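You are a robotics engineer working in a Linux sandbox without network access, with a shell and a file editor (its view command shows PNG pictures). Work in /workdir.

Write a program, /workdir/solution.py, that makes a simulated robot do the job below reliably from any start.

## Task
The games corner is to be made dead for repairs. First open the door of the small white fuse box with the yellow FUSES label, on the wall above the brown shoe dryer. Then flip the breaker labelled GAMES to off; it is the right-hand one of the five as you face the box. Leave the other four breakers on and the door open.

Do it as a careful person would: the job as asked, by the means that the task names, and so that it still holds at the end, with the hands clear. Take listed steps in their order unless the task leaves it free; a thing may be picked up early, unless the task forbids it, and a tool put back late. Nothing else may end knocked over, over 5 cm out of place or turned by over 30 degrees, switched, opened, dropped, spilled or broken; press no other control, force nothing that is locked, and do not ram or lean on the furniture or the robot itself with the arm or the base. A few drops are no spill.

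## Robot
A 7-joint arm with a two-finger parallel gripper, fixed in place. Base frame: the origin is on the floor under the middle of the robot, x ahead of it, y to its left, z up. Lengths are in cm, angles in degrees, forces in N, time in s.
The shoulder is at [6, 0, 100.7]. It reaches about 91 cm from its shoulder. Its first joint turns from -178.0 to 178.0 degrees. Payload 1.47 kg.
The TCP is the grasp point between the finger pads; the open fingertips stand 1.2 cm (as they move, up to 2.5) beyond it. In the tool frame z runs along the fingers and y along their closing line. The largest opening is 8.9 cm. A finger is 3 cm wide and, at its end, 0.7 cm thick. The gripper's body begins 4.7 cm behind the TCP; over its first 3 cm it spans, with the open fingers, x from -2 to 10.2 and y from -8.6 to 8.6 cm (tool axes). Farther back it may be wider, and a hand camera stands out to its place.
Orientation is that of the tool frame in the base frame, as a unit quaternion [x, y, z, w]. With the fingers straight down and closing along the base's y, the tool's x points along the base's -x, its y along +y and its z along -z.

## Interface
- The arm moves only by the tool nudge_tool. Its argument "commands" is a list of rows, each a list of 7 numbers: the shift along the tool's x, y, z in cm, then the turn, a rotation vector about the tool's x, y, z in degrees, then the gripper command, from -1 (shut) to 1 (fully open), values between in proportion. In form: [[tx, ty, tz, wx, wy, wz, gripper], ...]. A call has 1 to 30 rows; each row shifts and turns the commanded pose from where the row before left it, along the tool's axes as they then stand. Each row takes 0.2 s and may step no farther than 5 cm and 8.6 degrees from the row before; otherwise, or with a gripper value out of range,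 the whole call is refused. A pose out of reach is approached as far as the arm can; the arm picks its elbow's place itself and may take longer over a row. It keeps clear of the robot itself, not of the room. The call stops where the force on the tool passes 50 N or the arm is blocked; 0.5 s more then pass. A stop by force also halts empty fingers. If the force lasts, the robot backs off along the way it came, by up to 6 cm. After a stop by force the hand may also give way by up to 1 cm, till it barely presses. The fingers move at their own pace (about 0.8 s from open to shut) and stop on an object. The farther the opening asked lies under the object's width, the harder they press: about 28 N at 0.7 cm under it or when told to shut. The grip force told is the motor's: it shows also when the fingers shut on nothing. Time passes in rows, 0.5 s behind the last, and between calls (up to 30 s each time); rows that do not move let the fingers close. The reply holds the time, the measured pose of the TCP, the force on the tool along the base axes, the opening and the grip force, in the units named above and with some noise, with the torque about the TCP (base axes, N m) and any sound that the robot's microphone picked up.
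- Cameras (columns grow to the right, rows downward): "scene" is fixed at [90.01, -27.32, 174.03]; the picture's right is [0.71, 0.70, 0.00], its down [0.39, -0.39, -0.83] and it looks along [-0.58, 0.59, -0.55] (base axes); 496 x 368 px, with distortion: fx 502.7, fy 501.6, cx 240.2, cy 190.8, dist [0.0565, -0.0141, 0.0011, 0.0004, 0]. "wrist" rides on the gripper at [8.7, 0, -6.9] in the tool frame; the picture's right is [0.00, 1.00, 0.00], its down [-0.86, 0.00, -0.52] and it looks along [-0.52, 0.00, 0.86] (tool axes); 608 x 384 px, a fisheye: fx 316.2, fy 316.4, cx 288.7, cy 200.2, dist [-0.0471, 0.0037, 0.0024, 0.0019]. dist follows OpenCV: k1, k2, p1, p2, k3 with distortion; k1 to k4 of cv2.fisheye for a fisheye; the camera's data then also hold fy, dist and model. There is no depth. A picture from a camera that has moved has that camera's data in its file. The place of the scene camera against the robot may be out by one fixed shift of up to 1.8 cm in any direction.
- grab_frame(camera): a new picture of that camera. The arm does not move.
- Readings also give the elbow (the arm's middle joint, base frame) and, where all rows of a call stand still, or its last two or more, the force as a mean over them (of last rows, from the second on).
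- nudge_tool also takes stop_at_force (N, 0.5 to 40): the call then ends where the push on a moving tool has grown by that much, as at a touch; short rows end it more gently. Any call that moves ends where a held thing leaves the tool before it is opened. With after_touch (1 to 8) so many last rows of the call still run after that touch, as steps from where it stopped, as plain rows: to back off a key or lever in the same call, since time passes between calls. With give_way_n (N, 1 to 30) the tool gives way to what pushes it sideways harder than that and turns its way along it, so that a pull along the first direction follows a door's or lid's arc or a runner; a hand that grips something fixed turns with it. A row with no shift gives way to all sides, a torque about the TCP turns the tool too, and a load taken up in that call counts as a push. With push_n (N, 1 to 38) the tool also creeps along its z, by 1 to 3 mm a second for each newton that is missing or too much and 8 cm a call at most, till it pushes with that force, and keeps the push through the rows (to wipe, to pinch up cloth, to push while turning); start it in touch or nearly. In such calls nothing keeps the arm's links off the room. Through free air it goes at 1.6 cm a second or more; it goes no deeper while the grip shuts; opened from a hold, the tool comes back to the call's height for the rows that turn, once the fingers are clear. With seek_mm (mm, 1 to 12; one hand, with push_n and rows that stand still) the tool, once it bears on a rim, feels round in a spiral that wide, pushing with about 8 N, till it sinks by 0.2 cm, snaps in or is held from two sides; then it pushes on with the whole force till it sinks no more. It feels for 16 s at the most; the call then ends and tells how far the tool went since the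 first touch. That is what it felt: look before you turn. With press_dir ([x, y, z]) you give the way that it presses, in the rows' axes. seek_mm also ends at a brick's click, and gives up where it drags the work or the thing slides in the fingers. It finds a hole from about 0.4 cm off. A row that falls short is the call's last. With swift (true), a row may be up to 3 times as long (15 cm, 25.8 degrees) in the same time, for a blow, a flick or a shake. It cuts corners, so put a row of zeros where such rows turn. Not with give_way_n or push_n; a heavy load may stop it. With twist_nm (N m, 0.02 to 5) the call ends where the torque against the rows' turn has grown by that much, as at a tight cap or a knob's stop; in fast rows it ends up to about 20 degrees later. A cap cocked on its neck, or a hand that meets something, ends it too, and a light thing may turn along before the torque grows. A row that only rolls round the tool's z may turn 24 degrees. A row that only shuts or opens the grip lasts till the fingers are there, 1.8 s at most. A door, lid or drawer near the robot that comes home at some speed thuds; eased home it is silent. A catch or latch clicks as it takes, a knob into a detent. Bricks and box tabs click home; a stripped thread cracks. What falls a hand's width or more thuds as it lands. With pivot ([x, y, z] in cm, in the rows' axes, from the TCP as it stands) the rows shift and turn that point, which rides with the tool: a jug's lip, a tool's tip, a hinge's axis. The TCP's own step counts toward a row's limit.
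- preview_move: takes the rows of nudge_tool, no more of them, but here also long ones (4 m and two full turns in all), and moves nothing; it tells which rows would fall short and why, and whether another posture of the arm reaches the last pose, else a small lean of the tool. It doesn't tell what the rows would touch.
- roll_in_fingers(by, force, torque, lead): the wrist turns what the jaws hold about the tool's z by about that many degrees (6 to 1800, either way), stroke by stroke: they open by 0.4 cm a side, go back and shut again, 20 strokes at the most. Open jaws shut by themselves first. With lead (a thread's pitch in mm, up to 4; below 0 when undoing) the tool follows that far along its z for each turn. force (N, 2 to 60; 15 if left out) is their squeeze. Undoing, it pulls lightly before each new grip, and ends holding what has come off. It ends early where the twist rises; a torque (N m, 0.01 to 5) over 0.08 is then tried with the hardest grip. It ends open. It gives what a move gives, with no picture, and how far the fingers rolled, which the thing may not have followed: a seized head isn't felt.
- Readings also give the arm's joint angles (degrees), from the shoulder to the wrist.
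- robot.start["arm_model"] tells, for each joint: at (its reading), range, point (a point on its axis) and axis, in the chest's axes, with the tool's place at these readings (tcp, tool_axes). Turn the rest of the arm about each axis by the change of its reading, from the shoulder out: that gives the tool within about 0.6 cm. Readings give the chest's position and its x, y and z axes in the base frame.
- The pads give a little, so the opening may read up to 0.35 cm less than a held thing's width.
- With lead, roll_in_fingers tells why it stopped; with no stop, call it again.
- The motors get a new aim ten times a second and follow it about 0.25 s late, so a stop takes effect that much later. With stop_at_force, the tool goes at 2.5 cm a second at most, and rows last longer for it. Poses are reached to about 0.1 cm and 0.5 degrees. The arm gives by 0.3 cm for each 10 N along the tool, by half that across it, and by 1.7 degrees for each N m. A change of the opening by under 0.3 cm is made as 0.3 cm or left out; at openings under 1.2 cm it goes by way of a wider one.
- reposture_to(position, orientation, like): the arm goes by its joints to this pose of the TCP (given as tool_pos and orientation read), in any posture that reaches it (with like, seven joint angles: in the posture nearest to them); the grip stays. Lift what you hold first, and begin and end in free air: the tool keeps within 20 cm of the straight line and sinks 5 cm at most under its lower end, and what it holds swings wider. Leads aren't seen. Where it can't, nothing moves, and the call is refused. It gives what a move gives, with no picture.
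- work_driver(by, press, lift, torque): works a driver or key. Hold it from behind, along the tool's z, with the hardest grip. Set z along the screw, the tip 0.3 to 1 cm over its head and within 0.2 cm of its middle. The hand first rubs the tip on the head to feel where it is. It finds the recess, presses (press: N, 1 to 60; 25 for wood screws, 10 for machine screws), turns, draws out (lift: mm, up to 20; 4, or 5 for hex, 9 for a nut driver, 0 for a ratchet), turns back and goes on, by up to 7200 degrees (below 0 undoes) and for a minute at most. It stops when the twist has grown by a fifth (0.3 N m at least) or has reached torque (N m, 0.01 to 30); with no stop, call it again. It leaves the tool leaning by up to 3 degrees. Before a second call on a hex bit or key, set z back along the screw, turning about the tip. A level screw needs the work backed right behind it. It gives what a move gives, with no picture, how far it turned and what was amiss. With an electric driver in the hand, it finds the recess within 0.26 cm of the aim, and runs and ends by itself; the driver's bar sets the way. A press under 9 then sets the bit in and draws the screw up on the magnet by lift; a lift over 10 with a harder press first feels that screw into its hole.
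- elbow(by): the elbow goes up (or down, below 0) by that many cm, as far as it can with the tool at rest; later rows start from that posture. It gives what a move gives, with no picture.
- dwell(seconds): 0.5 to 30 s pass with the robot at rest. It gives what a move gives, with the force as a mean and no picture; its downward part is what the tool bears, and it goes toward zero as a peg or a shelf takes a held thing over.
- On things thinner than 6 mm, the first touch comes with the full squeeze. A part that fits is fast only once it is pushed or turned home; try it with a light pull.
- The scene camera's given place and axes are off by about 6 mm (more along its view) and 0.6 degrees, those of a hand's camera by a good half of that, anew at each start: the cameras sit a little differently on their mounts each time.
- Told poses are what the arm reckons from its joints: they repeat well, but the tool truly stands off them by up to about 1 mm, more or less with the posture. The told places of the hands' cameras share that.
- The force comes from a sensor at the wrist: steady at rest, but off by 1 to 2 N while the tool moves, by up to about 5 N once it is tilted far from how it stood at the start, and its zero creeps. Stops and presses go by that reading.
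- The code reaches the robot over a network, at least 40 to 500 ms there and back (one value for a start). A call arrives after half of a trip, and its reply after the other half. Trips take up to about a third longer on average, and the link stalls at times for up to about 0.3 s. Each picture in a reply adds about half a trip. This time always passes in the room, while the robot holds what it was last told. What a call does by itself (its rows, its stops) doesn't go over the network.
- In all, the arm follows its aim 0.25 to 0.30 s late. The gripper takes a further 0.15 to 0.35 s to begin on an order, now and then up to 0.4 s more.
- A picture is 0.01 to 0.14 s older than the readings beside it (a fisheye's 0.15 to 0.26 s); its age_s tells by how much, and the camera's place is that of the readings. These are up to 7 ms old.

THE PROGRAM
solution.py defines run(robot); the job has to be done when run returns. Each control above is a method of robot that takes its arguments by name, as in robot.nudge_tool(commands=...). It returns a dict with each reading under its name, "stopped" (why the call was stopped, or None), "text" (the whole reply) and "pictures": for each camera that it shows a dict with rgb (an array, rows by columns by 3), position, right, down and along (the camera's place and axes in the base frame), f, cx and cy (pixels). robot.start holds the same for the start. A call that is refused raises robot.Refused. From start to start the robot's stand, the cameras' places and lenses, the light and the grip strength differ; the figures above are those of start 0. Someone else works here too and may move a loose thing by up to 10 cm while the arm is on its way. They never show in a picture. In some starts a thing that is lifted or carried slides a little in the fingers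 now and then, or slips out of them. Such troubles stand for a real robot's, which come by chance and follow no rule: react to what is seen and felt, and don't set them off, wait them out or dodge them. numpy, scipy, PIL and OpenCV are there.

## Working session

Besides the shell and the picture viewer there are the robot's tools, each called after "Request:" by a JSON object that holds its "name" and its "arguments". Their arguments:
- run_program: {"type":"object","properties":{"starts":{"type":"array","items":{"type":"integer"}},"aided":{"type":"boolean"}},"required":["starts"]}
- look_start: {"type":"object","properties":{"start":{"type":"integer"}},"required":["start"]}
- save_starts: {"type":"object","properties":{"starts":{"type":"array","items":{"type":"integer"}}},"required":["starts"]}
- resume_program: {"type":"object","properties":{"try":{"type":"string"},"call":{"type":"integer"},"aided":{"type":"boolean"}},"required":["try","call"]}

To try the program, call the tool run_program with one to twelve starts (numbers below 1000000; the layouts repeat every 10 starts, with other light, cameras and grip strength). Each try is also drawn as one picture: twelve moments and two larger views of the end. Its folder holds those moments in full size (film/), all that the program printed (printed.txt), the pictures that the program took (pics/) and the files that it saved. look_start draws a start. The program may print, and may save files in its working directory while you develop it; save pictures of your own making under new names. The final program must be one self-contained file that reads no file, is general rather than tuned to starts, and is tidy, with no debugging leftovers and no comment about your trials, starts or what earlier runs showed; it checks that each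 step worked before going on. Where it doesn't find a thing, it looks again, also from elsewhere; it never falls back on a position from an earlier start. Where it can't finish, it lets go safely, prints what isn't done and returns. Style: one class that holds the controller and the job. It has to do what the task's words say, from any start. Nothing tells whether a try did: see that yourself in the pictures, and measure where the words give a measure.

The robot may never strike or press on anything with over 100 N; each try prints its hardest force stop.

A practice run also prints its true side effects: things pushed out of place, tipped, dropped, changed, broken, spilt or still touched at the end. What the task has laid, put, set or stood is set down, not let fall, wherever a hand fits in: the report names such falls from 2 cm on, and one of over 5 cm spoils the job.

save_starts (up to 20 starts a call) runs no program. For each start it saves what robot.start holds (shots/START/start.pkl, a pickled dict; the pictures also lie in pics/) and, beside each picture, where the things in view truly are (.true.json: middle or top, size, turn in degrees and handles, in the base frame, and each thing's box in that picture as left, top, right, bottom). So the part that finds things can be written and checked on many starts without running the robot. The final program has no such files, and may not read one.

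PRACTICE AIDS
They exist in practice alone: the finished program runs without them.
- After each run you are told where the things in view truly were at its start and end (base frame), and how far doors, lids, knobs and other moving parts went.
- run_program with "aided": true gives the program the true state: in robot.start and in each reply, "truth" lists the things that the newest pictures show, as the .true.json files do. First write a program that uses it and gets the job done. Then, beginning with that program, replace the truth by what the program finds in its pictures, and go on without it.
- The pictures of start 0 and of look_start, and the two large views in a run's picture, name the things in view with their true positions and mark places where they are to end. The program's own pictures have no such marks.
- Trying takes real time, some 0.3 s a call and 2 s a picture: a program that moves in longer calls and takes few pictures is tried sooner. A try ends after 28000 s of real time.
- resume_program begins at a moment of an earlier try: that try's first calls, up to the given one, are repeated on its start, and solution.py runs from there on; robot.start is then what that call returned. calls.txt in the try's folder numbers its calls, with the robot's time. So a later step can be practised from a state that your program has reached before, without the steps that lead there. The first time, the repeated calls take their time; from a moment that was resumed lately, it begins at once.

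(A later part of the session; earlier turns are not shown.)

```bash
cd /workdir; cat > base.py <<'E'
import numpy as np, pickle
from scipy.spatial.transform import Rotation as Rot
np.set_printoptions(precision=2,suppress=True,linewidth=170)
def frame(yaw,pitch=0,roll=0):
    y,p=np.radians([yaw,pitch])
    z=np.array([np.cos(y)*np.cos(p),np.sin(y)*np.cos(p),-np.sin(p)])
    yy=np.array([np.sin(y),-np.cos(y),0]);x=np.cross(yy,z)
    return np.c_[x,yy,z]@Rot.from_rotvec([0,0,np.radians(roll)]).as_matrix()
class B:
    def __init__(s,robot):
        s.r=robot;s.last=robot.start;s.g=1.;s.n=0
    def pose(s):
        return np.array(s.last['tool_pos'],float),Rot.from_quat(s.last['orientation']).as_matrix()
    def rep(s,tag,r):
        s.last=r
        print(tag,'t',r['time_s'],'p',r['tool_pos'],'F',r['ft_force'],'T',r['wrist_torque'],'gap',r['finger_gap'],r['grasp_force'],'q',r['joint angles'],'el',r['elbow'],'stop',r['stopped'],[ (k,v) for k,v in r.items() if k not in ('time_s','tool_pos','ft_force','wrist_torque','finger_gap','grasp_force','joint angles','elbow','stopped','text','pictures','orientation','chest position','chest axes','truth','arm_model')], list(r.get('pictures',{})))
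        return r
    def rows(s,way,step=3.,turn=6.):
        p,R=s.pose();out=[]
        for P,T in way:
            w=Rot.from_matrix(R.T@T).as_rotvec()
            n=max(1,int(np.ceil(max(np.linalg.norm(P-p)/step,np.degrees(np.linalg.norm(w))/turn))))
            d=(P-p)/n
            for i in range(n):
                out.append([*map(float,R.T@d),*map(float,np.degrees(w/n)),s.g])
                R=R@Rot.from_rotvec(w/n).as_matrix()
            p=P
        return out
    def go(s,way,tag='go',step=3.,turn=6.,**k):
        rows=s.rows(way,step,turn)
        for i in range(0,len(rows),30):
            r=s.rep(tag,s.r.nudge_tool(commands=rows[i:i+30],**k))
            if r['stopped']:print(r['text']);break
        return r
    def grip(s,g,**k):
        s.g=g
        return s.rep('grip',s.r.nudge_tool(commands=[[0,0,0,0,0,0,g]]*3,**k))
    def snap(s,tag,cam='wrist'):
        r=s.r.grab_frame(camera=cam)
        pickle.dump({k:v for k,v in r.items()},open(f'{tag}.pkl','wb'))
        return r
E
cat base.py > solution.py; cat >> solution.py <<'E'
def run(robot):
    b=B(robot)
    t=[a for a in robot.start['truth'] if 'door' in a['name']] if isinstance(robot.start['truth'],list) else None
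    print(robot.start['truth'])
    t=t[0]
    piv=np.array(t['pivot']);v=np.array(t['centre'])-piv;ang=np.degrees(np.arctan2(v[1],v[0]))
    def at(u,v,z):
        a=np.radians(ang);return piv+u*np.array([np.cos(a),np.sin(a),0])-v*np.array([-np.sin(a),np.cos(a),0])+[0,0,z]
    r=robot.reposture_to(position=[32,15,140],orientation=list(Rot.from_matrix(frame(30,5)).as_quat()),like=[30,-60,0,135,0,15,0]);b.rep('rp',r);print(r['text'])
    print(b.snap('a0')['text'])
    for i,(p,T) in enumerate([(at(17,24,10),frame(ang+90,0)),(at(30,20,8),frame(ang+90,0)),(at(30,14,4),frame(ang+90,15)),(at(30,9,2),frame(ang+90,25))]):
        r=b.go([(p,T)]);b.snap(f'a{i+1}')
    print(r['text'])
    print(robot.preview_move(commands=[[0,0,-10,0,0,0,1]])['text'])
    b.snap('s','scene')
E
```

```text
(no output)
```

Request:
{"name": "run_program", "arguments": {"starts": [8], "aided": true}}

```text
start 8: the program crashed; ended at 0 s after 1 calls; force stops 0; side effects: none; picture: runs/003_start8/film.png
truly, at the start (base frame, cm): fuse box door middle [60.5, 31.2, 120.0], turned to 0.0 degrees (shut 0.0, open 120.0)
truly, at the end (base frame, cm): fuse box door middle [60.5, 31.2, 120.0], turned to 0.0 degrees (shut 0.0, open 120.0)
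truly, parts that move: fuse box door turns from 0 (shut) to 120 (open) degrees: 0 at the start, 0 to 0 on the way, 0 at the end
[{'name': 'fuse box door', 'centre': [60.5, 31.2, 120.0], 'handles': [[65.9, 19.1, 120.0]], 'moves': 'turns', 'axis': [0.0, 0.0, -1.0], 'pivot': [48.9, 44.1, 120.0], 'now': 0.0, 'shut_open': [0.0, 120.0]}]
Traceback (most recent call last):
  File "solution.py", line 50, in run
    r=robot.reposture_to(position=[32,15,140],orientation=list(Rot.from_matrix(frame(30,5)).as_quat()),like=[30,-60,0,135,0,15,0]);b.rep('rp',r);print(r['text'])
Refused: it found no way there; nothing moved
```

```bash
cd /workdir; cat base.py > solution.py; cat >> solution.py <<'E'
def run(robot):
    b=B(robot)
    t=[a for a in robot.start['truth'] if 'door' in a['name']][0]
    piv=np.array(t['pivot']);v=np.array(t['centre'])-piv;ang=np.degrees(np.arctan2(v[1],v[0]))
    def at(u,v,z):
        a=np.radians(ang);return piv+u*np.array([np.cos(a),np.sin(a),0])-v*np.array([-np.sin(a),np.cos(a),0])+[0,0,z]
    p,R=b.pose()
    az=np.degrees(np.arctan2(p[1],p[0]-6))
    q7=b.last['joint angles'][6]
    r=b.rep('roll',robot.nudge_tool(commands=[[0,0,0,0,0,-q7/10,1]]*10));print(r['text'])
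    b.go([(np.array([32,15,138.]),frame(30,70)),(np.array([38,19,138.]),frame(30,30))])
    print(b.snap('a0')['text'])
    for i,(p,T) in enumerate([(at(20,22,12),frame(ang+90,10)),(at(30,20,8),frame(ang+90,0)),(at(30,14,4),frame(ang+90,15)),(at(30,9,2),frame(ang+90,25))]):
        r=b.go([(p,T)]);b.snap(f'a{i+1}')
    print(r['text'])
    print(robot.preview_move(commands=[[0,0,-10,0,0,0,1]]))
    b.snap('s','scene')
E
```

```text
(no output)
```

Request:
{"name": "run_program", "arguments": {"starts": [8], "aided": true}}

```text
start 8: the program ran to its end; ended at 15 s after 13 calls; force stops 0; side effects: none; picture: runs/004_start8/film.png
truly, at the start (base frame, cm): fuse box door middle [60.5, 31.2, 120.0], turned to 0.0 degrees (shut 0.0, open 120.0)
truly, at the end (base frame, cm): fuse box door middle [60.5, 31.2, 120.0], turned to 0.0 degrees (shut 0.0, open 120.0)
truly, parts that move: fuse box door turns from 0 (shut) to 120 (open) degrees: 0 at the start, 0 to 0 on the way, 0 at the end; gel dispenser lever turns from 0 (shut) to 14 (open) degrees: -0 at the start, -0 to -0 on the way, -0 at the end
, 26.3, 0.8, 146.7, -0.7] el [10.11, 7.79, 129.1] stop None [("joints allow a turn about the tool's z of", [180.0, -170.0])] []
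time_s: 2.6
tool_pos: [19.58, 25.38, 137.29]
orientation: [0.857, 0.515, 0.0, 0.001]
ft_force: [0.4, 0.2, -0.2]
wrist_torque: [-0.02, 0.07, 0.0]
finger_gap: 8.88
grasp_force: 0.0
joint angles: [65.3, 7.1, -4.7, 26.3, 0.8, 146.7, -0.7]
elbow: [10.11, 7.79, 129.1]
joints allow a turn about the tool's z of: [180.0, -170.0]
chest position: [0.02, -0.02, 100.71]
chest axes: [[1.0, 0.0, 0.0], [0.0, 1.0, 0.0], [0.0, 0.0, 1.0]]
go t 6.3 p [37.97, 18.98, 138.04] F [0.3, 0.3, 0.1] T [-0.03, 0.05, 0.01] gap 8.88 0.0 q [57.6, -48.0, -11.0, 115.2, -26.4, 54.3, 19.2] el [-3.0, -16.01, 124.12] stop None [("joints allow a turn about the tool's z of", [200.0, -220.0])] []
taken
go t 8.8 p [45.93, 14.48, 132.01] F [0.2, 0.1, 0.2] T [-0.03, 0.05, 0.02] gap 8.88 0.0 q [66.7, -59.9, -37.1, 137.7, -35.7, 15.3, 4.1] el [-0.28, -22.61, 119.0] stop None [("joints allow a turn about the tool's z of", [240.0, -200.0])] []
go t 10.6 p [54.06, 8.38, 127.99] F [0.5, 0.4, 0.1] T [-0.04, 0.04, 0.02] gap 8.88 0.1 q [78.3, -64.2, -59.5, 136.7, -40.3, 0.1, -10.6] el [5.3, -25.61, 115.91] stop None [("joints allow a turn about the tool's z of", [280.0, -190.0])] []
go t 12.8 p [58.57, 12.49, 123.95] F [0.3, 0.1, 0.0] T [-0.03, 0.03, 0.03] gap 8.88 0.0 q [85.3, -53.0, -62.5, 127.7, -36.2, 10.8, -9.3] el [8.81, -22.28, 120.3] stop None [("joints allow a turn about the tool's z of", [260.0, -190.0])] []
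go t 14.2 p [62.22, 15.82, 122.03] F [0.1, 0.1, 0.1] T [-0.03, 0.03, 0.02] gap 8.88 0.2 q [95.2, -44.5, -67.8, 117.2, -34.2, 20.0, -7.1] el [12.6, -18.6, 123.01] stop None [("joints allow a turn about the tool's z of", [240.0, -190.0])] []
time_s: 14.2
tool_pos: [62.22, 15.82, 122.03]
orientation: [0.789, 0.301, 0.5, -0.191]
ft_force: [0.1, 0.1, 0.1]
wrist_torque: [-0.03, 0.03, 0.02]
finger_gap: 8.88
grasp_force: 0.2
joint angles: [95.2, -44.5, -67.8, 117.2, -34.2, 20.0, -7.1]
elbow: [12.6, -18.6, 123.01]
joints allow a turn about the tool's z of: [240.0, -190.0]
chest position: [0.02, -0.01, 100.71]
chest axes: [[1.0, 0.0, 0.0], [0.0, 1.0, 0.0], [0.0, 0.0, 1.0]]
{'stopped': None, 'text': 'every row is in reach', 'every row is in reach': '', 'truth': [{'name': 'fuse box door', 'centre': [60.5, 31.2, 120.0], 'handles': [[65.9, 19.1, 120.0]], 'moves': 'turns', 'axis': [0.0, 0.0, -1.0], 'pivot': [48.9, 44.1, 120.0], 'now': 0.0, 'shut_open': [0.0, 120.0]}], 'pictures': {}}
```

```bash
cd /workdir; ls runs/004_start8 runs/004_start8/*/; cat > mos.py <<'E'
import sys,cv2,numpy as np
out,cols,sc=sys.argv[1],int(sys.argv[2]),float(sys.argv[3])
ims=[]
for f in sys.argv[4:]:
    im=cv2.imread(f);im=cv2.resize(im,(int(608*sc),int(384*sc)),interpolation=cv2.INTER_CUBIC if sc>1 else cv2.INTER_AREA)
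    cv2.putText(im,f.replace('runs/','').replace('pics/','')[-34:],(3,14),0,.45,(0,0,255),1);ims.append(im)
while len(ims)%cols:ims.append(ims[0]*0)
cv2.imwrite(out,np.vstack([np.hstack(ims[k:k+cols]) for k in range(0,len(ims),cols)]))
E
python3 mos.py my/m.png 3 1 $(ls runs/004_start8/pics/*.png | tail -6)
```

```text
runs/004_start8:
a0.pkl
a1.pkl
a2.pkl
a3.pkl
a4.pkl
calls.txt
film
film.png
pics
printed.txt
s.pkl
solution.py

runs/004_start8/film/:
00_0s.png
01_0s.png
02_6s.png
03_6s.png
04_6s.png
05_13s.png
06_13s.png
07_15s.png
08_15s.png
09_15s.png
10_15s.png
11_15s.png

runs/004_start8/pics/:
000_scene.json
000_scene.png
000_wrist.json
000_wrist.png
004_wrist.json
004_wrist.png
006_wrist.json
006_wrist.png
008_wrist.json
008_wrist.png
011_wrist.json
011_wrist.png
013_wrist.json
013_wrist.png
015_scene.json
015_scene.png
```

View /workdir/my/m.png

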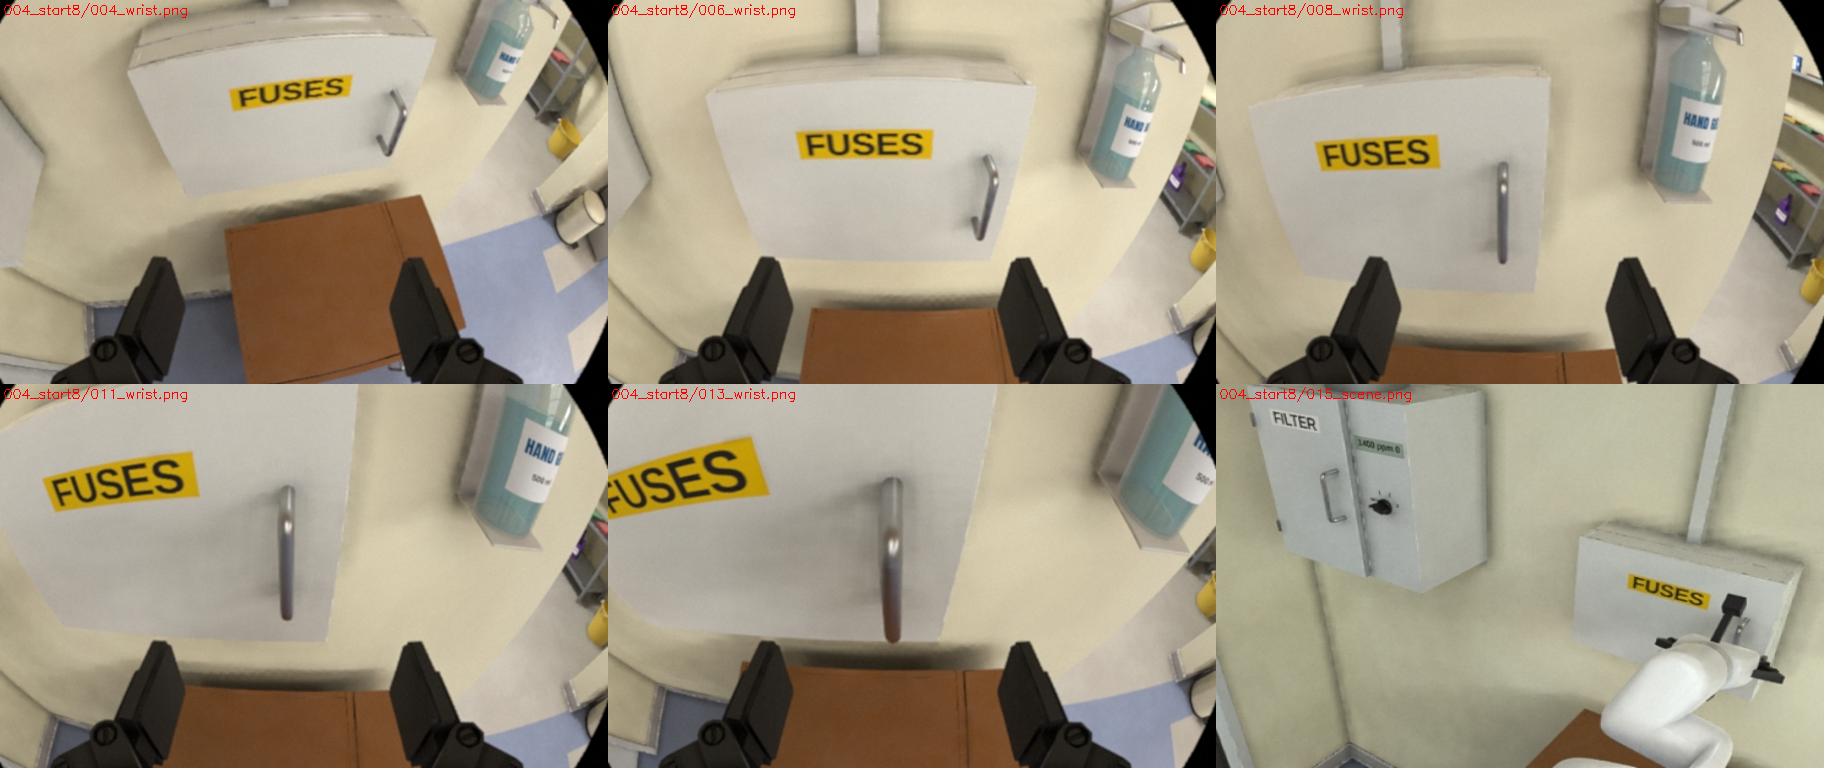

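```bash
cd /workdir; cat > cam.py <<'E'
import json,cv2,numpy as np
class Cam:
    def __init__(s,d):
        s.rgb=d['rgb'];s.p=np.array(d['position'],float)
        R=np.array([d['right'],d['down'],d['along']],float).T
        u,_,v=np.linalg.svd(R);s.R=u@v
        s.K=np.array([[d['f'],0,d['cx']],[0,d.get('fy',d['f']),d['cy']],[0,0,1.]]);s.D=np.array(d['dist'],float);s.fish=d['model']=='fisheye'
    def rays(s,px):
        px=np.asarray(px,float).reshape(-1,1,2)
        n=(cv2.fisheye.undistortPoints(px,s.K,s.D) if s.fish else cv2.undistortPoints(px,s.K,s.D)).reshape(-1,2)
        r=np.c_[n,np.ones(len(n))]@s.R.T
        return r/np.linalg.norm(r,axis=1)[:,None]
    def proj(s,P):
        P=np.asarray(P,float);sh=P.shape[:-1]
        c=(P.reshape(-1,3)-s.p)@s.R
        if s.fish:
            r=np.hypot(c[:,0],c[:,1])+1e-12;t=np.arctan2(r,c[:,2]);t2=t*t
            k=t*(1+t2*(s.D[0]+t2*(s.D[1]+t2*(s.D[2]+t2*s.D[3]))))/r
            px=np.c_[c[:,0]*k*s.K[0,0]+s.K[0,2],c[:,1]*k*s.K[1,1]+s.K[1,2]]
        else: px=cv2.projectPoints(c,np.zeros(3),np.zeros(3),s.K,s.D)[0]
        return px.reshape(*sh,2)
    def ortho(s,o,a,b,ra,rb,res):
        A,Bb=np.meshgrid(np.arange(ra[0],ra[1],res*np.sign(ra[1]-ra[0])),np.arange(rb[0],rb[1],res*np.sign(rb[1]-rb[0])))
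        px=s.proj(o+A[...,None]*a+Bb[...,None]*b).astype(np.float32)
        return cv2.remap(s.rgb,px[...,0],px[...,1],cv2.INTER_CUBIC)
def load(f):
    d=json.load(open(f.replace('.png','.json')));d['rgb']=cv2.imread(f)[...,::-1].copy();return Cam(d)
def tri(cs,pxs):
    A=np.zeros((3,3));b=np.zeros(3)
    for c,p in zip(cs,pxs):
        r=c.rays(p)[0];M=np.eye(3)-np.outer(r,r);A+=M;b+=M@c.p
    X=np.linalg.solve(A,b);return X,[np.round(c.proj(X)-p,1) for c,p in zip(cs,pxs)]
E
cat > t2.py <<'E'
from cam import *
np.set_printoptions(precision=2,suppress=True,linewidth=170)
C=[load(f'runs/004_start8/pics/{i:03d}_wrist.png') for i in (4,6,8,11,13)]
piv=np.array([48.9,44.1,120]);a=np.radians(-48);U=np.array([np.cos(a),np.sin(a),0]);V=np.array([np.sin(a),-np.cos(a),0]);Z=np.array([0,0,1.])
def show(n,idx,px):
    X,e=tri([C[i] for i in idx],[np.array(p,float) for p in px]);d=X-piv;print(n,X,np.array([d@U,d@V,d@Z]),e)
show('lab TL',[0,1,2,3],[(229,89),(188,131),(99,142),(42,95)])
show('lab TR',[0,1,2,3,4],[(353,74),(325,129),(222,134),(192,67),(144,52)])
show('lab BL',[0,1,2,3],[(235,111),(191,159),(105,171),(55,128)])
show('lab BR',[0,1,2,3,4],[(350,96),(324,159),(225,168),(200,112),(162,111)])
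show('door TL',[0,1,2],[(128,72),(98,97),(33,105)])
show('door TR',[0,1,2],[(435,39),(428,85),(335,77)])
show('door BR',[1,2,3,4],[(382,261),(319,294),(327,258),(331,258)])
show('door BL',[0,1,2],[(186,196),(155,260),(90,275)])
show('h top',[0,1,2,3,4],[(394,92),(380,157),(287,165),(288,105),(283,99)])
ims=[c.ortho(piv+V*0.5,U,Z,(-5,42),(16,-16),.08) for c in C]+[C[0].ortho(piv+V*0.5,U,Z,(-5,42),(16,-16),.08)*0]
cv2.imwrite('my/m.png',np.vstack([np.hstack(ims[:3]),np.hstack(ims[3:])])[...,::-1])
E
python3 t2.py
```

```text
lab TL [ 55.65  36.68 127.13] [10.03 -0.05  7.13] [array([ 0.3, -1.4]), array([0.1, 0.7]), array([-0.5,  1.6]), array([-0.4, -1.1])]
lab TR [ 64.71  26.25 127.16] [23.84  0.19  7.16] [array([-0.1, -0.9]), array([1.2, 0.7]), array([-0.9,  2.2]), array([-0.1, -0.6]), array([-0.8, -2.4])]
lab BL [ 55.53  36.49 123.85] [10.09  0.17  3.85] [array([-1.1, -1. ]), array([2.3, 0.5]), array([-0.3,  1.2]), array([-1.4, -0.5])]
lab BR [ 64.6   26.08 123.83] [23.9   0.39  3.83] [array([ 0.1, -0.8]), array([ 0.8, -0. ]), array([-0.6,  1.8]), array([-0.5,  0.1]), array([-0.5, -1.6])]
door TL [ 49.26  43.91 132.46] [ 0.38 -0.14 12.46] [array([ 1.1, -2.1]), array([ 0. , -2.2]), array([-1.5,  3.6])]
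door TR [ 71.34  18.95 132.44] [33.7   0.15 12.44] [array([ 1.2, -2.3]), array([0.6, 2. ]), array([-2.3,  1.3])]
door BR [ 71.32  18.8  106.44] [ 33.8    0.26 -13.56] [array([ 0.6, -0.3]), array([-0.3,  0.4]), array([-0.4,  0.5]), array([-0.1, -0.7])]
door BL [ 49.19  44.96 105.9 ] [ -0.44  -0.79 -14.1 ] [array([0.7, 1.3]), array([-0.6, -3.5]), array([0.1, 2. ])]
h top [ 68.34  21.57 124.28] [29.75  0.63  4.28] [array([ 0.4, -1.5]), array([0.5, 0.6]), array([-0.8,  1.2]), array([-1.2,  0.4]), array([ 0.7, -0.2])]
```

View /workdir/my/m.png

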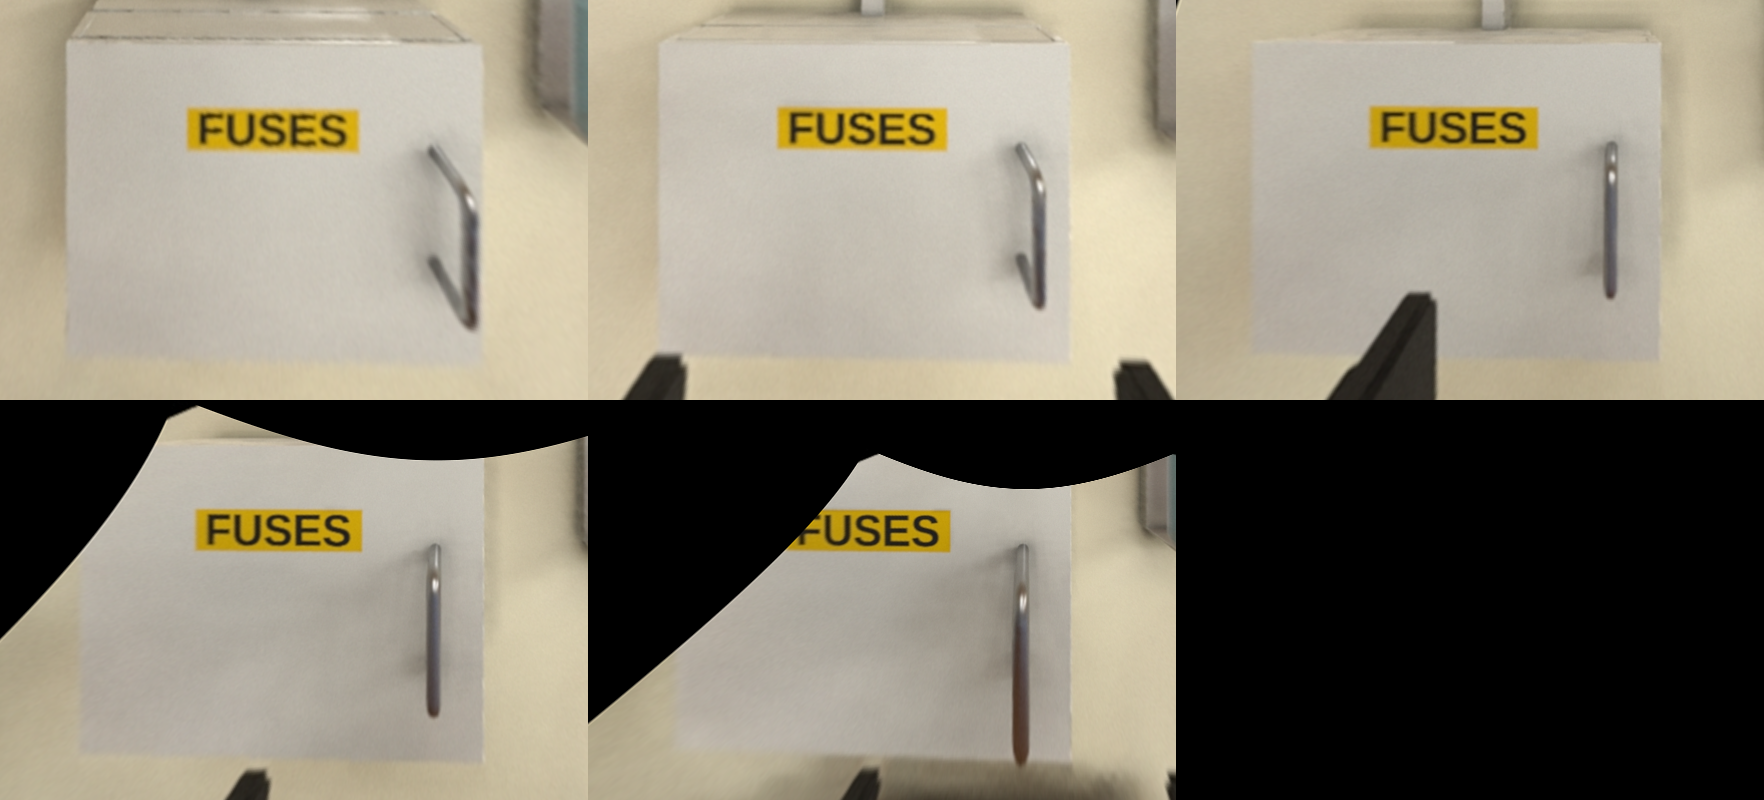

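```bash
cd /workdir; cat base.py > solution.py; cat >> solution.py <<'E'
def run(robot):
    b=B(robot)
    t=[a for a in robot.start['truth'] if 'door' in a['name']][0]
    piv=np.array(t['pivot']);v=np.array(t['centre'])-piv;ang=np.degrees(np.arctan2(v[1],v[0]))
    h=np.array(t['handles'][0])
    def at(u,v,z):
        a=np.radians(ang);return piv+u*np.array([np.cos(a),np.sin(a),0])-v*np.array([-np.sin(a),np.cos(a),0])+[0,0,z]
    q7=b.last['joint angles'][6]
    r=b.rep('roll',robot.nudge_tool(commands=[[0,0,0,0,0,-q7/10,1]]*10))
    b.go([(np.array([32,15,138.]),frame(30,70)),(np.array([38,19,138.]),frame(30,30))])
    T=frame(ang+90,25)
    b.g=0.
    b.go([(h-6*T[:,2],T)]);b.snap('pre')
    b.go([(h,T)],step=1,stop_at_force=8);b.snap('at')
    b.grip(-1);b.snap('shut')
    def arc(th):
        Q=Rot.from_rotvec([0,0,-np.radians(th)]).as_matrix()
        return piv+Q@(h-piv),Q@T
    for th in (1,2,4,8,15,25,35,45,55,65,75,85,95):
        r=b.go([arc(th)],tag=f'arc{th}',step=1.5,turn=3)
        print(r['text'].split('chest axes')[-1][50:],[a['now'] for a in b.snap(f'arc{th}')['truth']])
        if r['stopped'] or np.linalg.norm(r['ft_force'])>35:break
    b.grip(0);b.snap('rel')
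    p,R=b.pose()
    b.go([(p-6*R[:,2],R)]);b.snap('rel2');b.snap('s','scene')
    b.rep('dwell',robot.dwell(seconds=3))
E
```

```text
(no output)
```

Request:
{"name": "run_program", "arguments": {"starts": [8], "aided": true}}

```text
start 8: the program ran to its end; ended at 43 s after 40 calls; force stops 0; side effects: none; picture: runs/005_start8/film.png
truly, at the start (base frame, cm): fuse box door middle [60.5, 31.2, 120.0], turned to 0.0 degrees (shut 0.0, open 120.0)
truly, at the end (base frame, cm): fuse box door middle [35.1, 33.6, 120.0], turned to 94.4 degrees (shut 0.0, open 120.0); games breaker middle [69.7, 25.2, 120.6], turned to 28.0 degrees (shut -28.0, open 28.0); fresh air fan dial middle [16.6, 62.4, 135.0], turned to -75.0 degrees (shut -75.0, open 75.0); cardio breaker middle [55.3, 41.7, 120.6], turned to 28.0 degrees (shut -28.0, open 28.0); bench breaker middle [58.9, 37.6, 120.6], turned to 28.0 degrees (shut -28.0, open 28.0); care breaker middle [62.5, 33.4, 120.6], turned to 28.0 degrees (shut -28.0, open 28.0)
truly, parts that move: fuse box door turns from 0 (shut) to 120 (open) degrees: 0 at the start, 0 to 94.4 on the way, 94.4 at the end; games breaker turns from -28 (shut) to 28 (open) degrees: 28 at the start, 28 to 28 on the way, 28 at the end; fresh air fan dial turns from -75 (shut) to 75 (open) degrees: -75 at the start, -75 to -75 on the way, -75 at the end; cardio breaker turns from -28 (shut) to 28 (open) degrees: 28 at the start, 28 to 28 on the way, 28 at the end; bench breaker turns from -28 (shut) to 28 (open) degrees: 28 at the start, 28 to 28 on the way, 28 at the end; care breaker turns from -28 (shut) to 28 (open) degrees: 28 at the start, 28 to 28 on the way, 28 at the end
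.7, -2.9, 145.1, -44.6, 16.3, 46.5] el [-8.5, -5.8, 126.1] stop None [("joints allow a turn about the tool's z of", [190.0, -240.0])] []
005, 1.0]] [34.8]
arc45 t 25.2 p [43.31, 14.46, 119.97] F [3.2, 15.9, 0.1] T [0.14, 0.1, -0.03] gap 0.97 28.1 q [16.6, -51.3, 10.2, 147.6, -42.1, 30.3, 57.1] el [-13.12, -4.69, 123.11] stop None [("joints allow a turn about the tool's z of", [120.0, -250.0])] []
01, 0.0006, 1.0]] [44.7]
arc55 t 26.9 p [38.38, 15.82, 119.96] F [6.9, 17.5, -1.9] T [0.03, 0.1, -0.07] gap 0.97 27.8 q [15.5, -56.8, 22.3, 145.8, -36.6, 45.9, 65.0] el [-15.59, -3.9, 120.79] stop None [("joints allow a turn about the tool's z of", [80.0, -260.0])] []
03, 0.0007, 1.0]] [54.5]
arc65 t 28.5 p [33.54, 18.11, 119.97] F [9.2, 14.5, -2.3] T [0.03, 0.01, -0.11] gap 0.97 28.1 q [13.0, -56.9, 35.0, 138.8, -31.3, 63.0, 73.1] el [-16.3, -2.11, 120.3] stop None [("joints allow a turn about the tool's z of", [10.0, -270.0])] []
04, 0.0006, 1.0]] [64.6]
arc75 t 30.5 p [29.3, 21.11, 119.97] F [12.6, 14.1, -0.9] T [0.0, 0.0, -0.11] gap 0.97 27.9 q [22.0, -42.6, 41.6, 127.0, -38.3, 86.4, 90.7] el [-11.0, -3.1, 124.9] stop None [("joints allow a turn about the tool's z of", [0.0, -280.0])] []
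05, 0.0005, 1.0]] [74.5]
arc85 t 32.2 p [25.69, 24.75, 119.97] F [13.3, 10.3, -3.7] T [-0.09, -0.13, -0.14] gap 0.97 28.1 q [20.3, -25.5, 54.1, 111.7, -40.8, 107.8, 105.4] el [-4.7, 0.6, 128.49] stop None [("joints allow a turn about the tool's z of", [0.0, -290.0])] []
05, 0.0004, 1.0]] [84.2]
arc95 t 33.8 p [22.6, 29.2, 119.98] F [14.0, 7.1, -5.3] T [0.01, -0.03, -0.13] gap 0.97 27.9 q [-16.9, -17.0, 95.0, 93.1, -38.7, 123.7, 114.5] el [-1.09, 7.62, 128.61] stop None [("joints allow a turn about the tool's z of", [0.0, -290.0])] []
05, 0.0004, 1.0]] [94.4]
grip t 36.7 p [22.61, 29.19, 119.98] F [0.9, -0.2, 0.0] T [0.03, 0.06, -0.1] gap 4.4 0.0 q [-17.1, -17.1, 95.1, 93.1, -38.7, 123.5, 114.4] el [-1.11, 7.71, 128.59] stop None [('mean force', [0.77, -0.17, 0.14]), ("joints allow a turn about the tool's z of", [0.0, -290.0])] []
go t 38.5 p [18.87, 33.57, 122.75] F [0.4, -0.2, 0.3] T [0.06, 0.05, -0.04] gap 4.4 0.0 q [-42.3, -22.3, 122.3, 74.8, -39.0, 132.5, 110.9] el [-1.1, 12.48, 126.7] stop None [("joints allow a turn about the tool's z of", [0.0, -290.0])] []
dwell t 42.5 p [18.89, 33.53, 122.75] F [0.5, 0.1, 0.2] T [0.02, 0.05, -0.08] gap 4.4 0.0 q [-42.2, -22.2, 122.2, 75.0, -39.1, 132.5, 111.0] el [-1.09, 12.51, 126.8] stop None [('mean force', [0.37, 0.04, 0.13])] []
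```

```bash
cd /workdir; cut -c1-230 runs/005_start8/printed.txt | grep -v '^0'; ls runs/005_start8/pics/*.png | tr '\n' ' '; python3 mos.py my/m.png 3 1 $(ls runs/005_start8/pics/*.png | sed -n '4p;5p;12p;14p;16p;18p;20p;21p') runs/005_start8/film/11*
```

```text
roll t 2.6 p [19.58, 25.38, 137.29] F [0.4, 0.2, -0.2] T [-0.02, 0.07, 0.0] gap 8.88 0.0 q [65.3, 7.1, -4.7, 26.3, 0.8, 146.7, -0.7] el [10.11, 7.79, 129.1] stop None [("joints allow a turn about the tool's z of", [180.0, -170.0])
go t 6.3 p [37.97, 18.98, 138.04] F [0.3, 0.3, 0.1] T [-0.03, 0.05, 0.01] gap 8.88 0.0 q [57.6, -48.0, -11.0, 115.2, -26.4, 54.3, 19.2] el [-3.0, -16.01, 124.12] stop None [("joints allow a turn about the tool's z of", [200.0, -22
go t 8.9 p [61.81, 15.37, 122.51] F [0.2, 0.4, -0.1] T [-0.04, 0.02, -0.01] gap 4.48 0.0 q [91.0, -41.0, -65.5, 118.2, -24.0, 19.1, -14.3] el [11.09, -17.49, 124.2] stop None [("joints allow a turn about the tool's z of", [240.0, 
go t 12.2 p [65.9, 19.07, 120.03] F [0.2, 0.5, 0.0] T [-0.03, 0.02, -0.01] gap 4.48 0.1 q [105.8, -36.1, -78.9, 113.1, -21.9, 13.1, -15.3] el [15.41, -14.41, 124.99] stop None [("joints allow a turn about the tool's z of", [240.0,
grip t 14.5 p [65.81, 19.19, 120.04] F [-1.9, 1.8, -0.1] T [0.02, 0.0, 0.02] gap 0.97 28.0 q [105.8, -36.0, -78.8, 113.3, -22.0, 12.8, -15.3] el [15.41, -14.41, 124.99] stop None [('mean force', [-1.04, 1.04, -0.05]), ("joints all
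arc1 t 15.5 p [65.5, 19.0, 120.01] F [0.1, 3.6, 1.2] T [-0.04, 0.03, 0.01] gap 0.97 28.3 q [104.2, -35.3, -77.9, 114.3, -22.0, 12.0, -14.4] el [14.9, -14.31, 125.19] stop None [("joints allow a turn about the tool's z of", [240.0,
arc2 t 16.6 p [64.92, 18.6, 120.02] F [-1.0, 4.5, 1.0] T [0.17, -0.11, 0.08] gap 0.97 27.6 q [101.2, -34.2, -75.9, 116.0, -22.0, 11.4, -13.0] el [14.01, -14.11, 125.61] stop None [("joints allow a turn about the tool's z of", [240
arc4 t 17.6 p [64.06, 18.09, 120.0] F [-2.5, 5.7, 0.7] T [0.24, -0.04, -0.09] gap 0.97 28.2 q [96.6, -32.6, -72.6, 118.4, -22.2, 10.1, -10.7] el [12.6, -13.82, 126.2] stop None [("joints allow a turn about the tool's z of", [240.0
arc8 t 18.9 p [62.2, 17.1, 120.01] F [-2.6, 6.8, 0.8] T [0.29, 0.08, -0.01] gap 0.97 28.4 q [85.3, -29.6, -64.1, 123.5, -23.3, 7.6, -4.8] el [9.69, -12.81, 127.32] stop None [("joints allow a turn about the tool's z of", [240.0, -
arc15 t 20.3 p [58.84, 15.68, 119.99] F [-2.3, 8.6, 0.0] T [0.23, 0.06, -0.15] gap 0.97 27.8 q [62.5, -27.2, -45.2, 130.9, -28.1, 5.2, 8.1] el [4.68, -10.69, 128.51] stop None [("joints allow a turn about the tool's z of", [230.0,
arc25 t 21.9 p [53.79, 14.38, 119.98] F [-0.7, 10.5, 0.0] T [0.07, 0.12, -0.11] gap 0.97 28.0 q [33.2, -31.5, -18.6, 139.3, -38.1, 7.0, 29.3] el [-2.31, -7.51, 128.31] stop None [("joints allow a turn about the tool's z of", [220.
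arc35 t 23.6 p [48.51, 13.97, 119.99] F [0.5, 13.1, 0.1] T [-0.02, 0.31, -0.04] gap 0.97 27.7 q [20.8, -41.7, -2.9, 145.1, -44.6, 16.3, 46.5] el [-8.5, -5.8, 126.1] stop None [("joints allow a turn about the tool's z of", [190.0, 
arc45 t 25.2 p [43.31, 14.46, 119.97] F [3.2, 15.9, 0.1] T [0.14, 0.1, -0.03] gap 0.97 28.1 q [16.6, -51.3, 10.2, 147.6, -42.1, 30.3, 57.1] el [-13.12, -4.69, 123.11] stop None [("joints allow a turn about the tool's z of", [120.0
arc55 t 26.9 p [38.38, 15.82, 119.96] F [6.9, 17.5, -1.9] T [0.03, 0.1, -0.07] gap 0.97 27.8 q [15.5, -56.8, 22.3, 145.8, -36.6, 45.9, 65.0] el [-15.59, -3.9, 120.79] stop None [("joints allow a turn about the tool's z of", [80.0,
arc65 t 28.5 p [33.54, 18.11, 119.97] F [9.2, 14.5, -2.3] T [0.03, 0.01, -0.11] gap 0.97 28.1 q [13.0, -56.9, 35.0, 138.8, -31.3, 63.0, 73.1] el [-16.3, -2.11, 120.3] stop None [("joints allow a turn about the tool's z of", [10.0,
arc75 t 30.5 p [29.3, 21.11, 119.97] F [12.6, 14.1, -0.9] T [0.0, 0.0, -0.11] gap 0.97 27.9 q [22.0, -42.6, 41.6, 127.0, -38.3, 86.4, 90.7] el [-11.0, -3.1, 124.9] stop None [("joints allow a turn about the tool's z of", [0.0, -28
arc85 t 32.2 p [25.69, 24.75, 119.97] F [13.3, 10.3, -3.7] T [-0.09, -0.13, -0.14] gap 0.97 28.1 q [20.3, -25.5, 54.1, 111.7, -40.8, 107.8, 105.4] el [-4.7, 0.6, 128.49] stop None [("joints allow a turn about the tool's z of", [0.
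arc95 t 33.8 p [22.6, 29.2, 119.98] F [14.0, 7.1, -5.3] T [0.01, -0.03, -0.13] gap 0.97 27.9 q [-16.9, -17.0, 95.0, 93.1, -38.7, 123.7, 114.5] el [-1.09, 7.62, 128.61] stop None [("joints allow a turn about the tool's z of", [0.0,
grip t 36.7 p [22.61, 29.19, 119.98] F [0.9, -0.2, 0.0] T [0.03, 0.06, -0.1] gap 4.4 0.0 q [-17.1, -17.1, 95.1, 93.1, -38.7, 123.5, 114.4] el [-1.11, 7.71, 128.59] stop None [('mean force', [0.77, -0.17, 0.14]), ("joints allow a t
go t 38.5 p [18.87, 33.57, 122.75] F [0.4, -0.2, 0.3] T [0.06, 0.05, -0.04] gap 4.4 0.0 q [-42.3, -22.3, 122.3, 74.8, -39.0, 132.5, 110.9] el [-1.1, 12.48, 126.7] stop None [("joints allow a turn about the tool's z of", [0.0, -290
dwell t 42.5 p [18.89, 33.53, 122.75] F [0.5, 0.1, 0.2] T [0.02, 0.05, -0.08] gap 4.4 0.0 q [-42.2, -22.2, 122.2, 75.0, -39.1, 132.5, 111.0] el [-1.09, 12.51, 126.8] stop None [('mean force', [0.37, 0.04, 0.13])] []
runs/005_start8/pics/000_scene.png runs/005_start8/pics/000_wrist.png runs/005_start8/pics/005_wrist.png runs/005_start8/pics/008_wrist.png runs/005_start8/pics/010_wrist.png runs/005_start8/pics/012_wrist.png runs/005_start8/pics/014_wrist.png runs/005_start8/pics/017_wrist.png runs/005_start8/pics/019_wrist.png runs/005_start8/pics/021_wrist.png runs/005_start8/pics/023_wrist.png runs/005_start8/pics/026_wrist.png runs/005_start8/pics/028_wrist.png runs/005_start8/pics/030_wrist.png runs/005_start8/pics/032_wrist.png runs/005_start8/pics/035_wrist.png runs/005_start8/pics/037_wrist.png runs/005_start8/pics/040_wrist.png runs/005_start8/pics/042_wrist.png runs/005_start8/pics/044_wrist.png runs/005_start8/pics/045_scene.png 
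```

View /workdir/my/m.png

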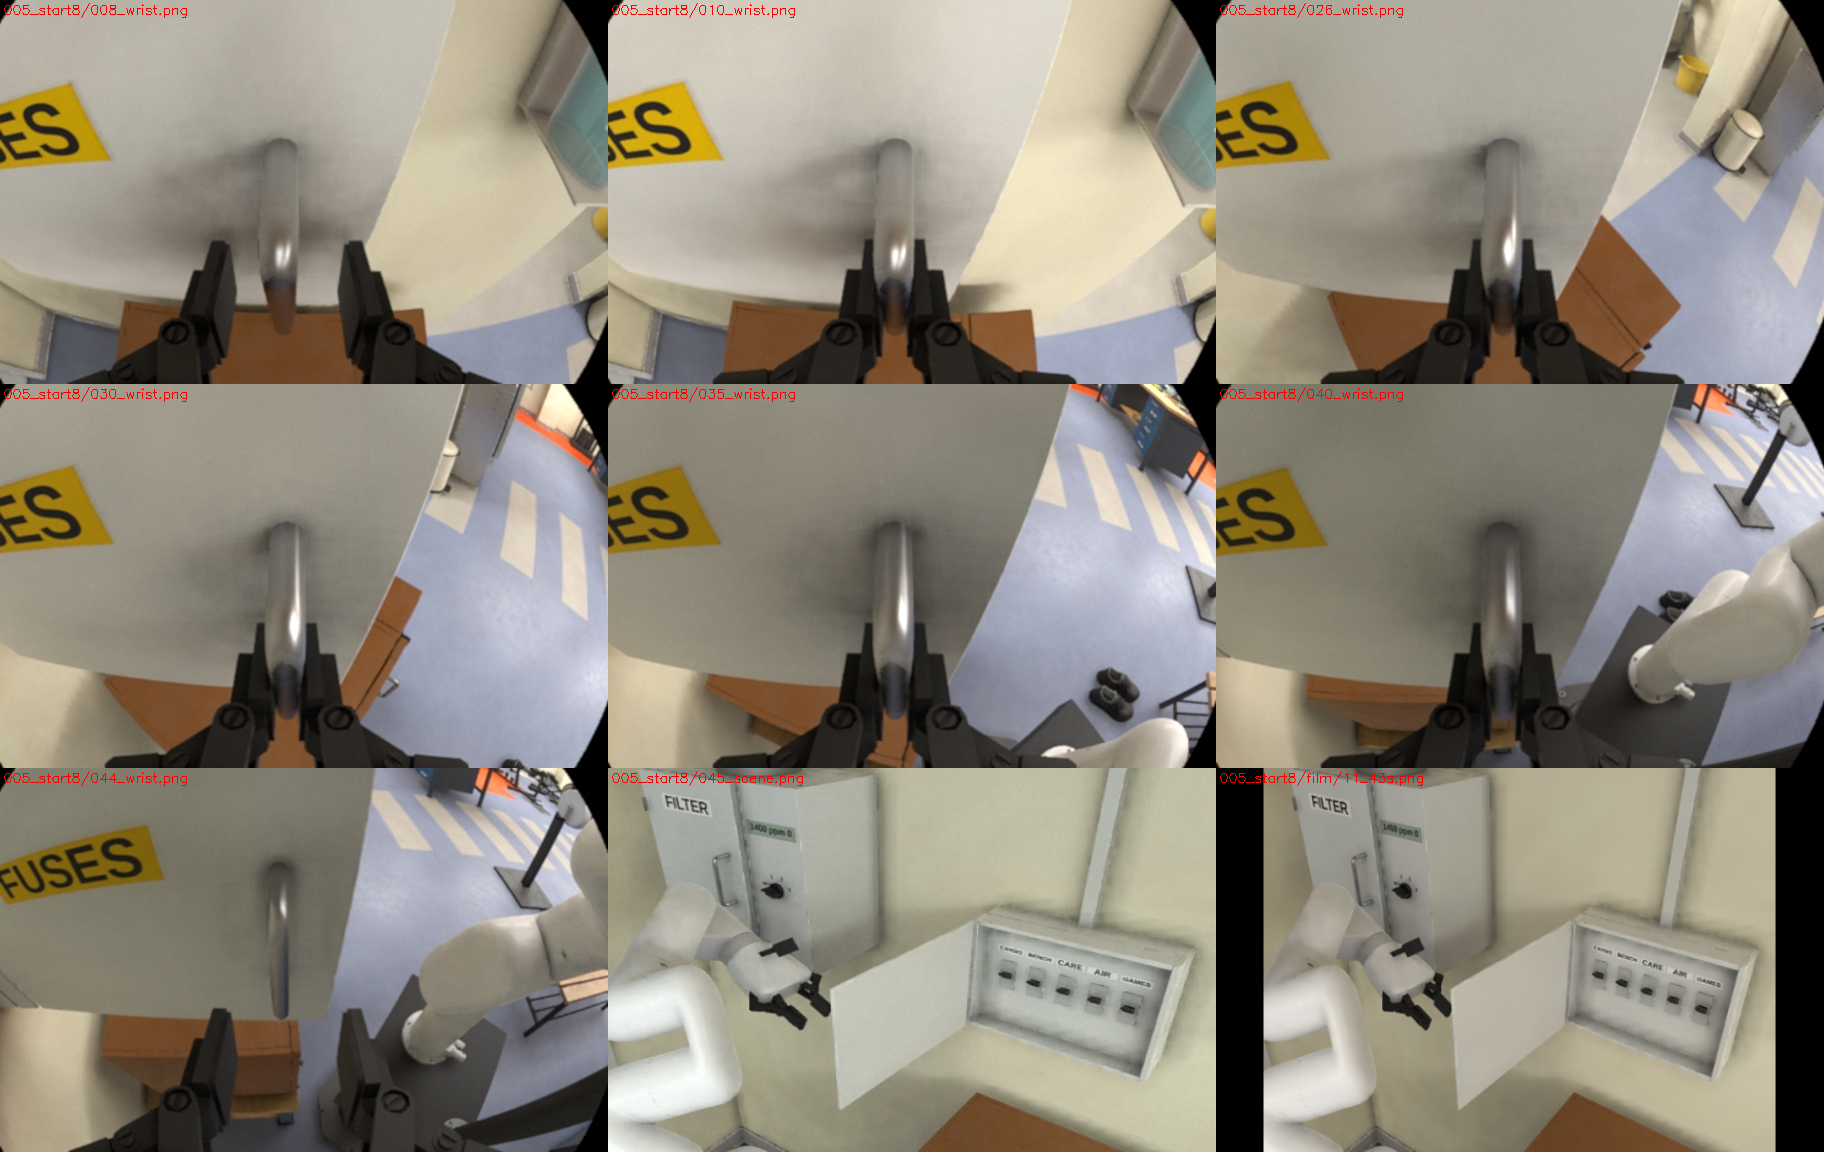

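```bash
cd /workdir; cat > t3.py <<'E'
from cam import *
np.set_printoptions(precision=1,suppress=True,linewidth=170)
L=lambda i:load(f'shots/{i}/pics/000_scene.png')
print('head',tri([L(1),L(3),L(6),L(2)],[np.array(p,float) for p in [(449,195),(402,278),(433,232),(53,62)]]))
E
python3 t3.py; tail -4 runs/005_start8/calls.txt | cut -c1-200
cat base.py > solution.py; cat >> solution.py <<'E'
def run(robot):
    b=B(robot)
    piv=np.array([48.9,44.1,120]);ang=-48.9
    def at(u,v,z):
        a=np.radians(ang);return piv+u*np.array([np.cos(a),np.sin(a),0])-v*np.array([-np.sin(a),np.cos(a),0])+[0,0,z]
    N=ang+90
    b.g=0
    b.go([(at(-13,26,8),frame(N-80,20))])
    b.go([(at(-12,22,20),frame(N-50,20))]);b.snap('up')
    b.go([(at(3,20,20),frame(N-35,20))]);b.snap('over')
    b.g=1
    b.go([(at(17,18,17),frame(N-10,20))]);b.snap('b0')
    b.go([(at(17,16,2),frame(N,0))]);b.snap('b1')
    b.go([(at(28,13,0),frame(N,-5))]);b.snap('b2')
    b.go([(at(22,8,-3),frame(N,-10))]);b.snap('b3')
    b.g=-1
    b.go([(at(28,5,2),frame(N,10))]);r=b.snap('b4')
    for a in r['truth']:print(a)
    b.snap('s','scene')
E
```

```text
head (array([ -6.1,  16.2, 155.9]), [array([ 2.9, -7.7]), array([8.5, 0.6]), array([-9.7,  8.2]), array([2.4, 0.1])])
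37 38.5 s nudge_tool
38 38.6 s grab_frame
39 38.8 s grab_frame
40 42.5 s dwell
```

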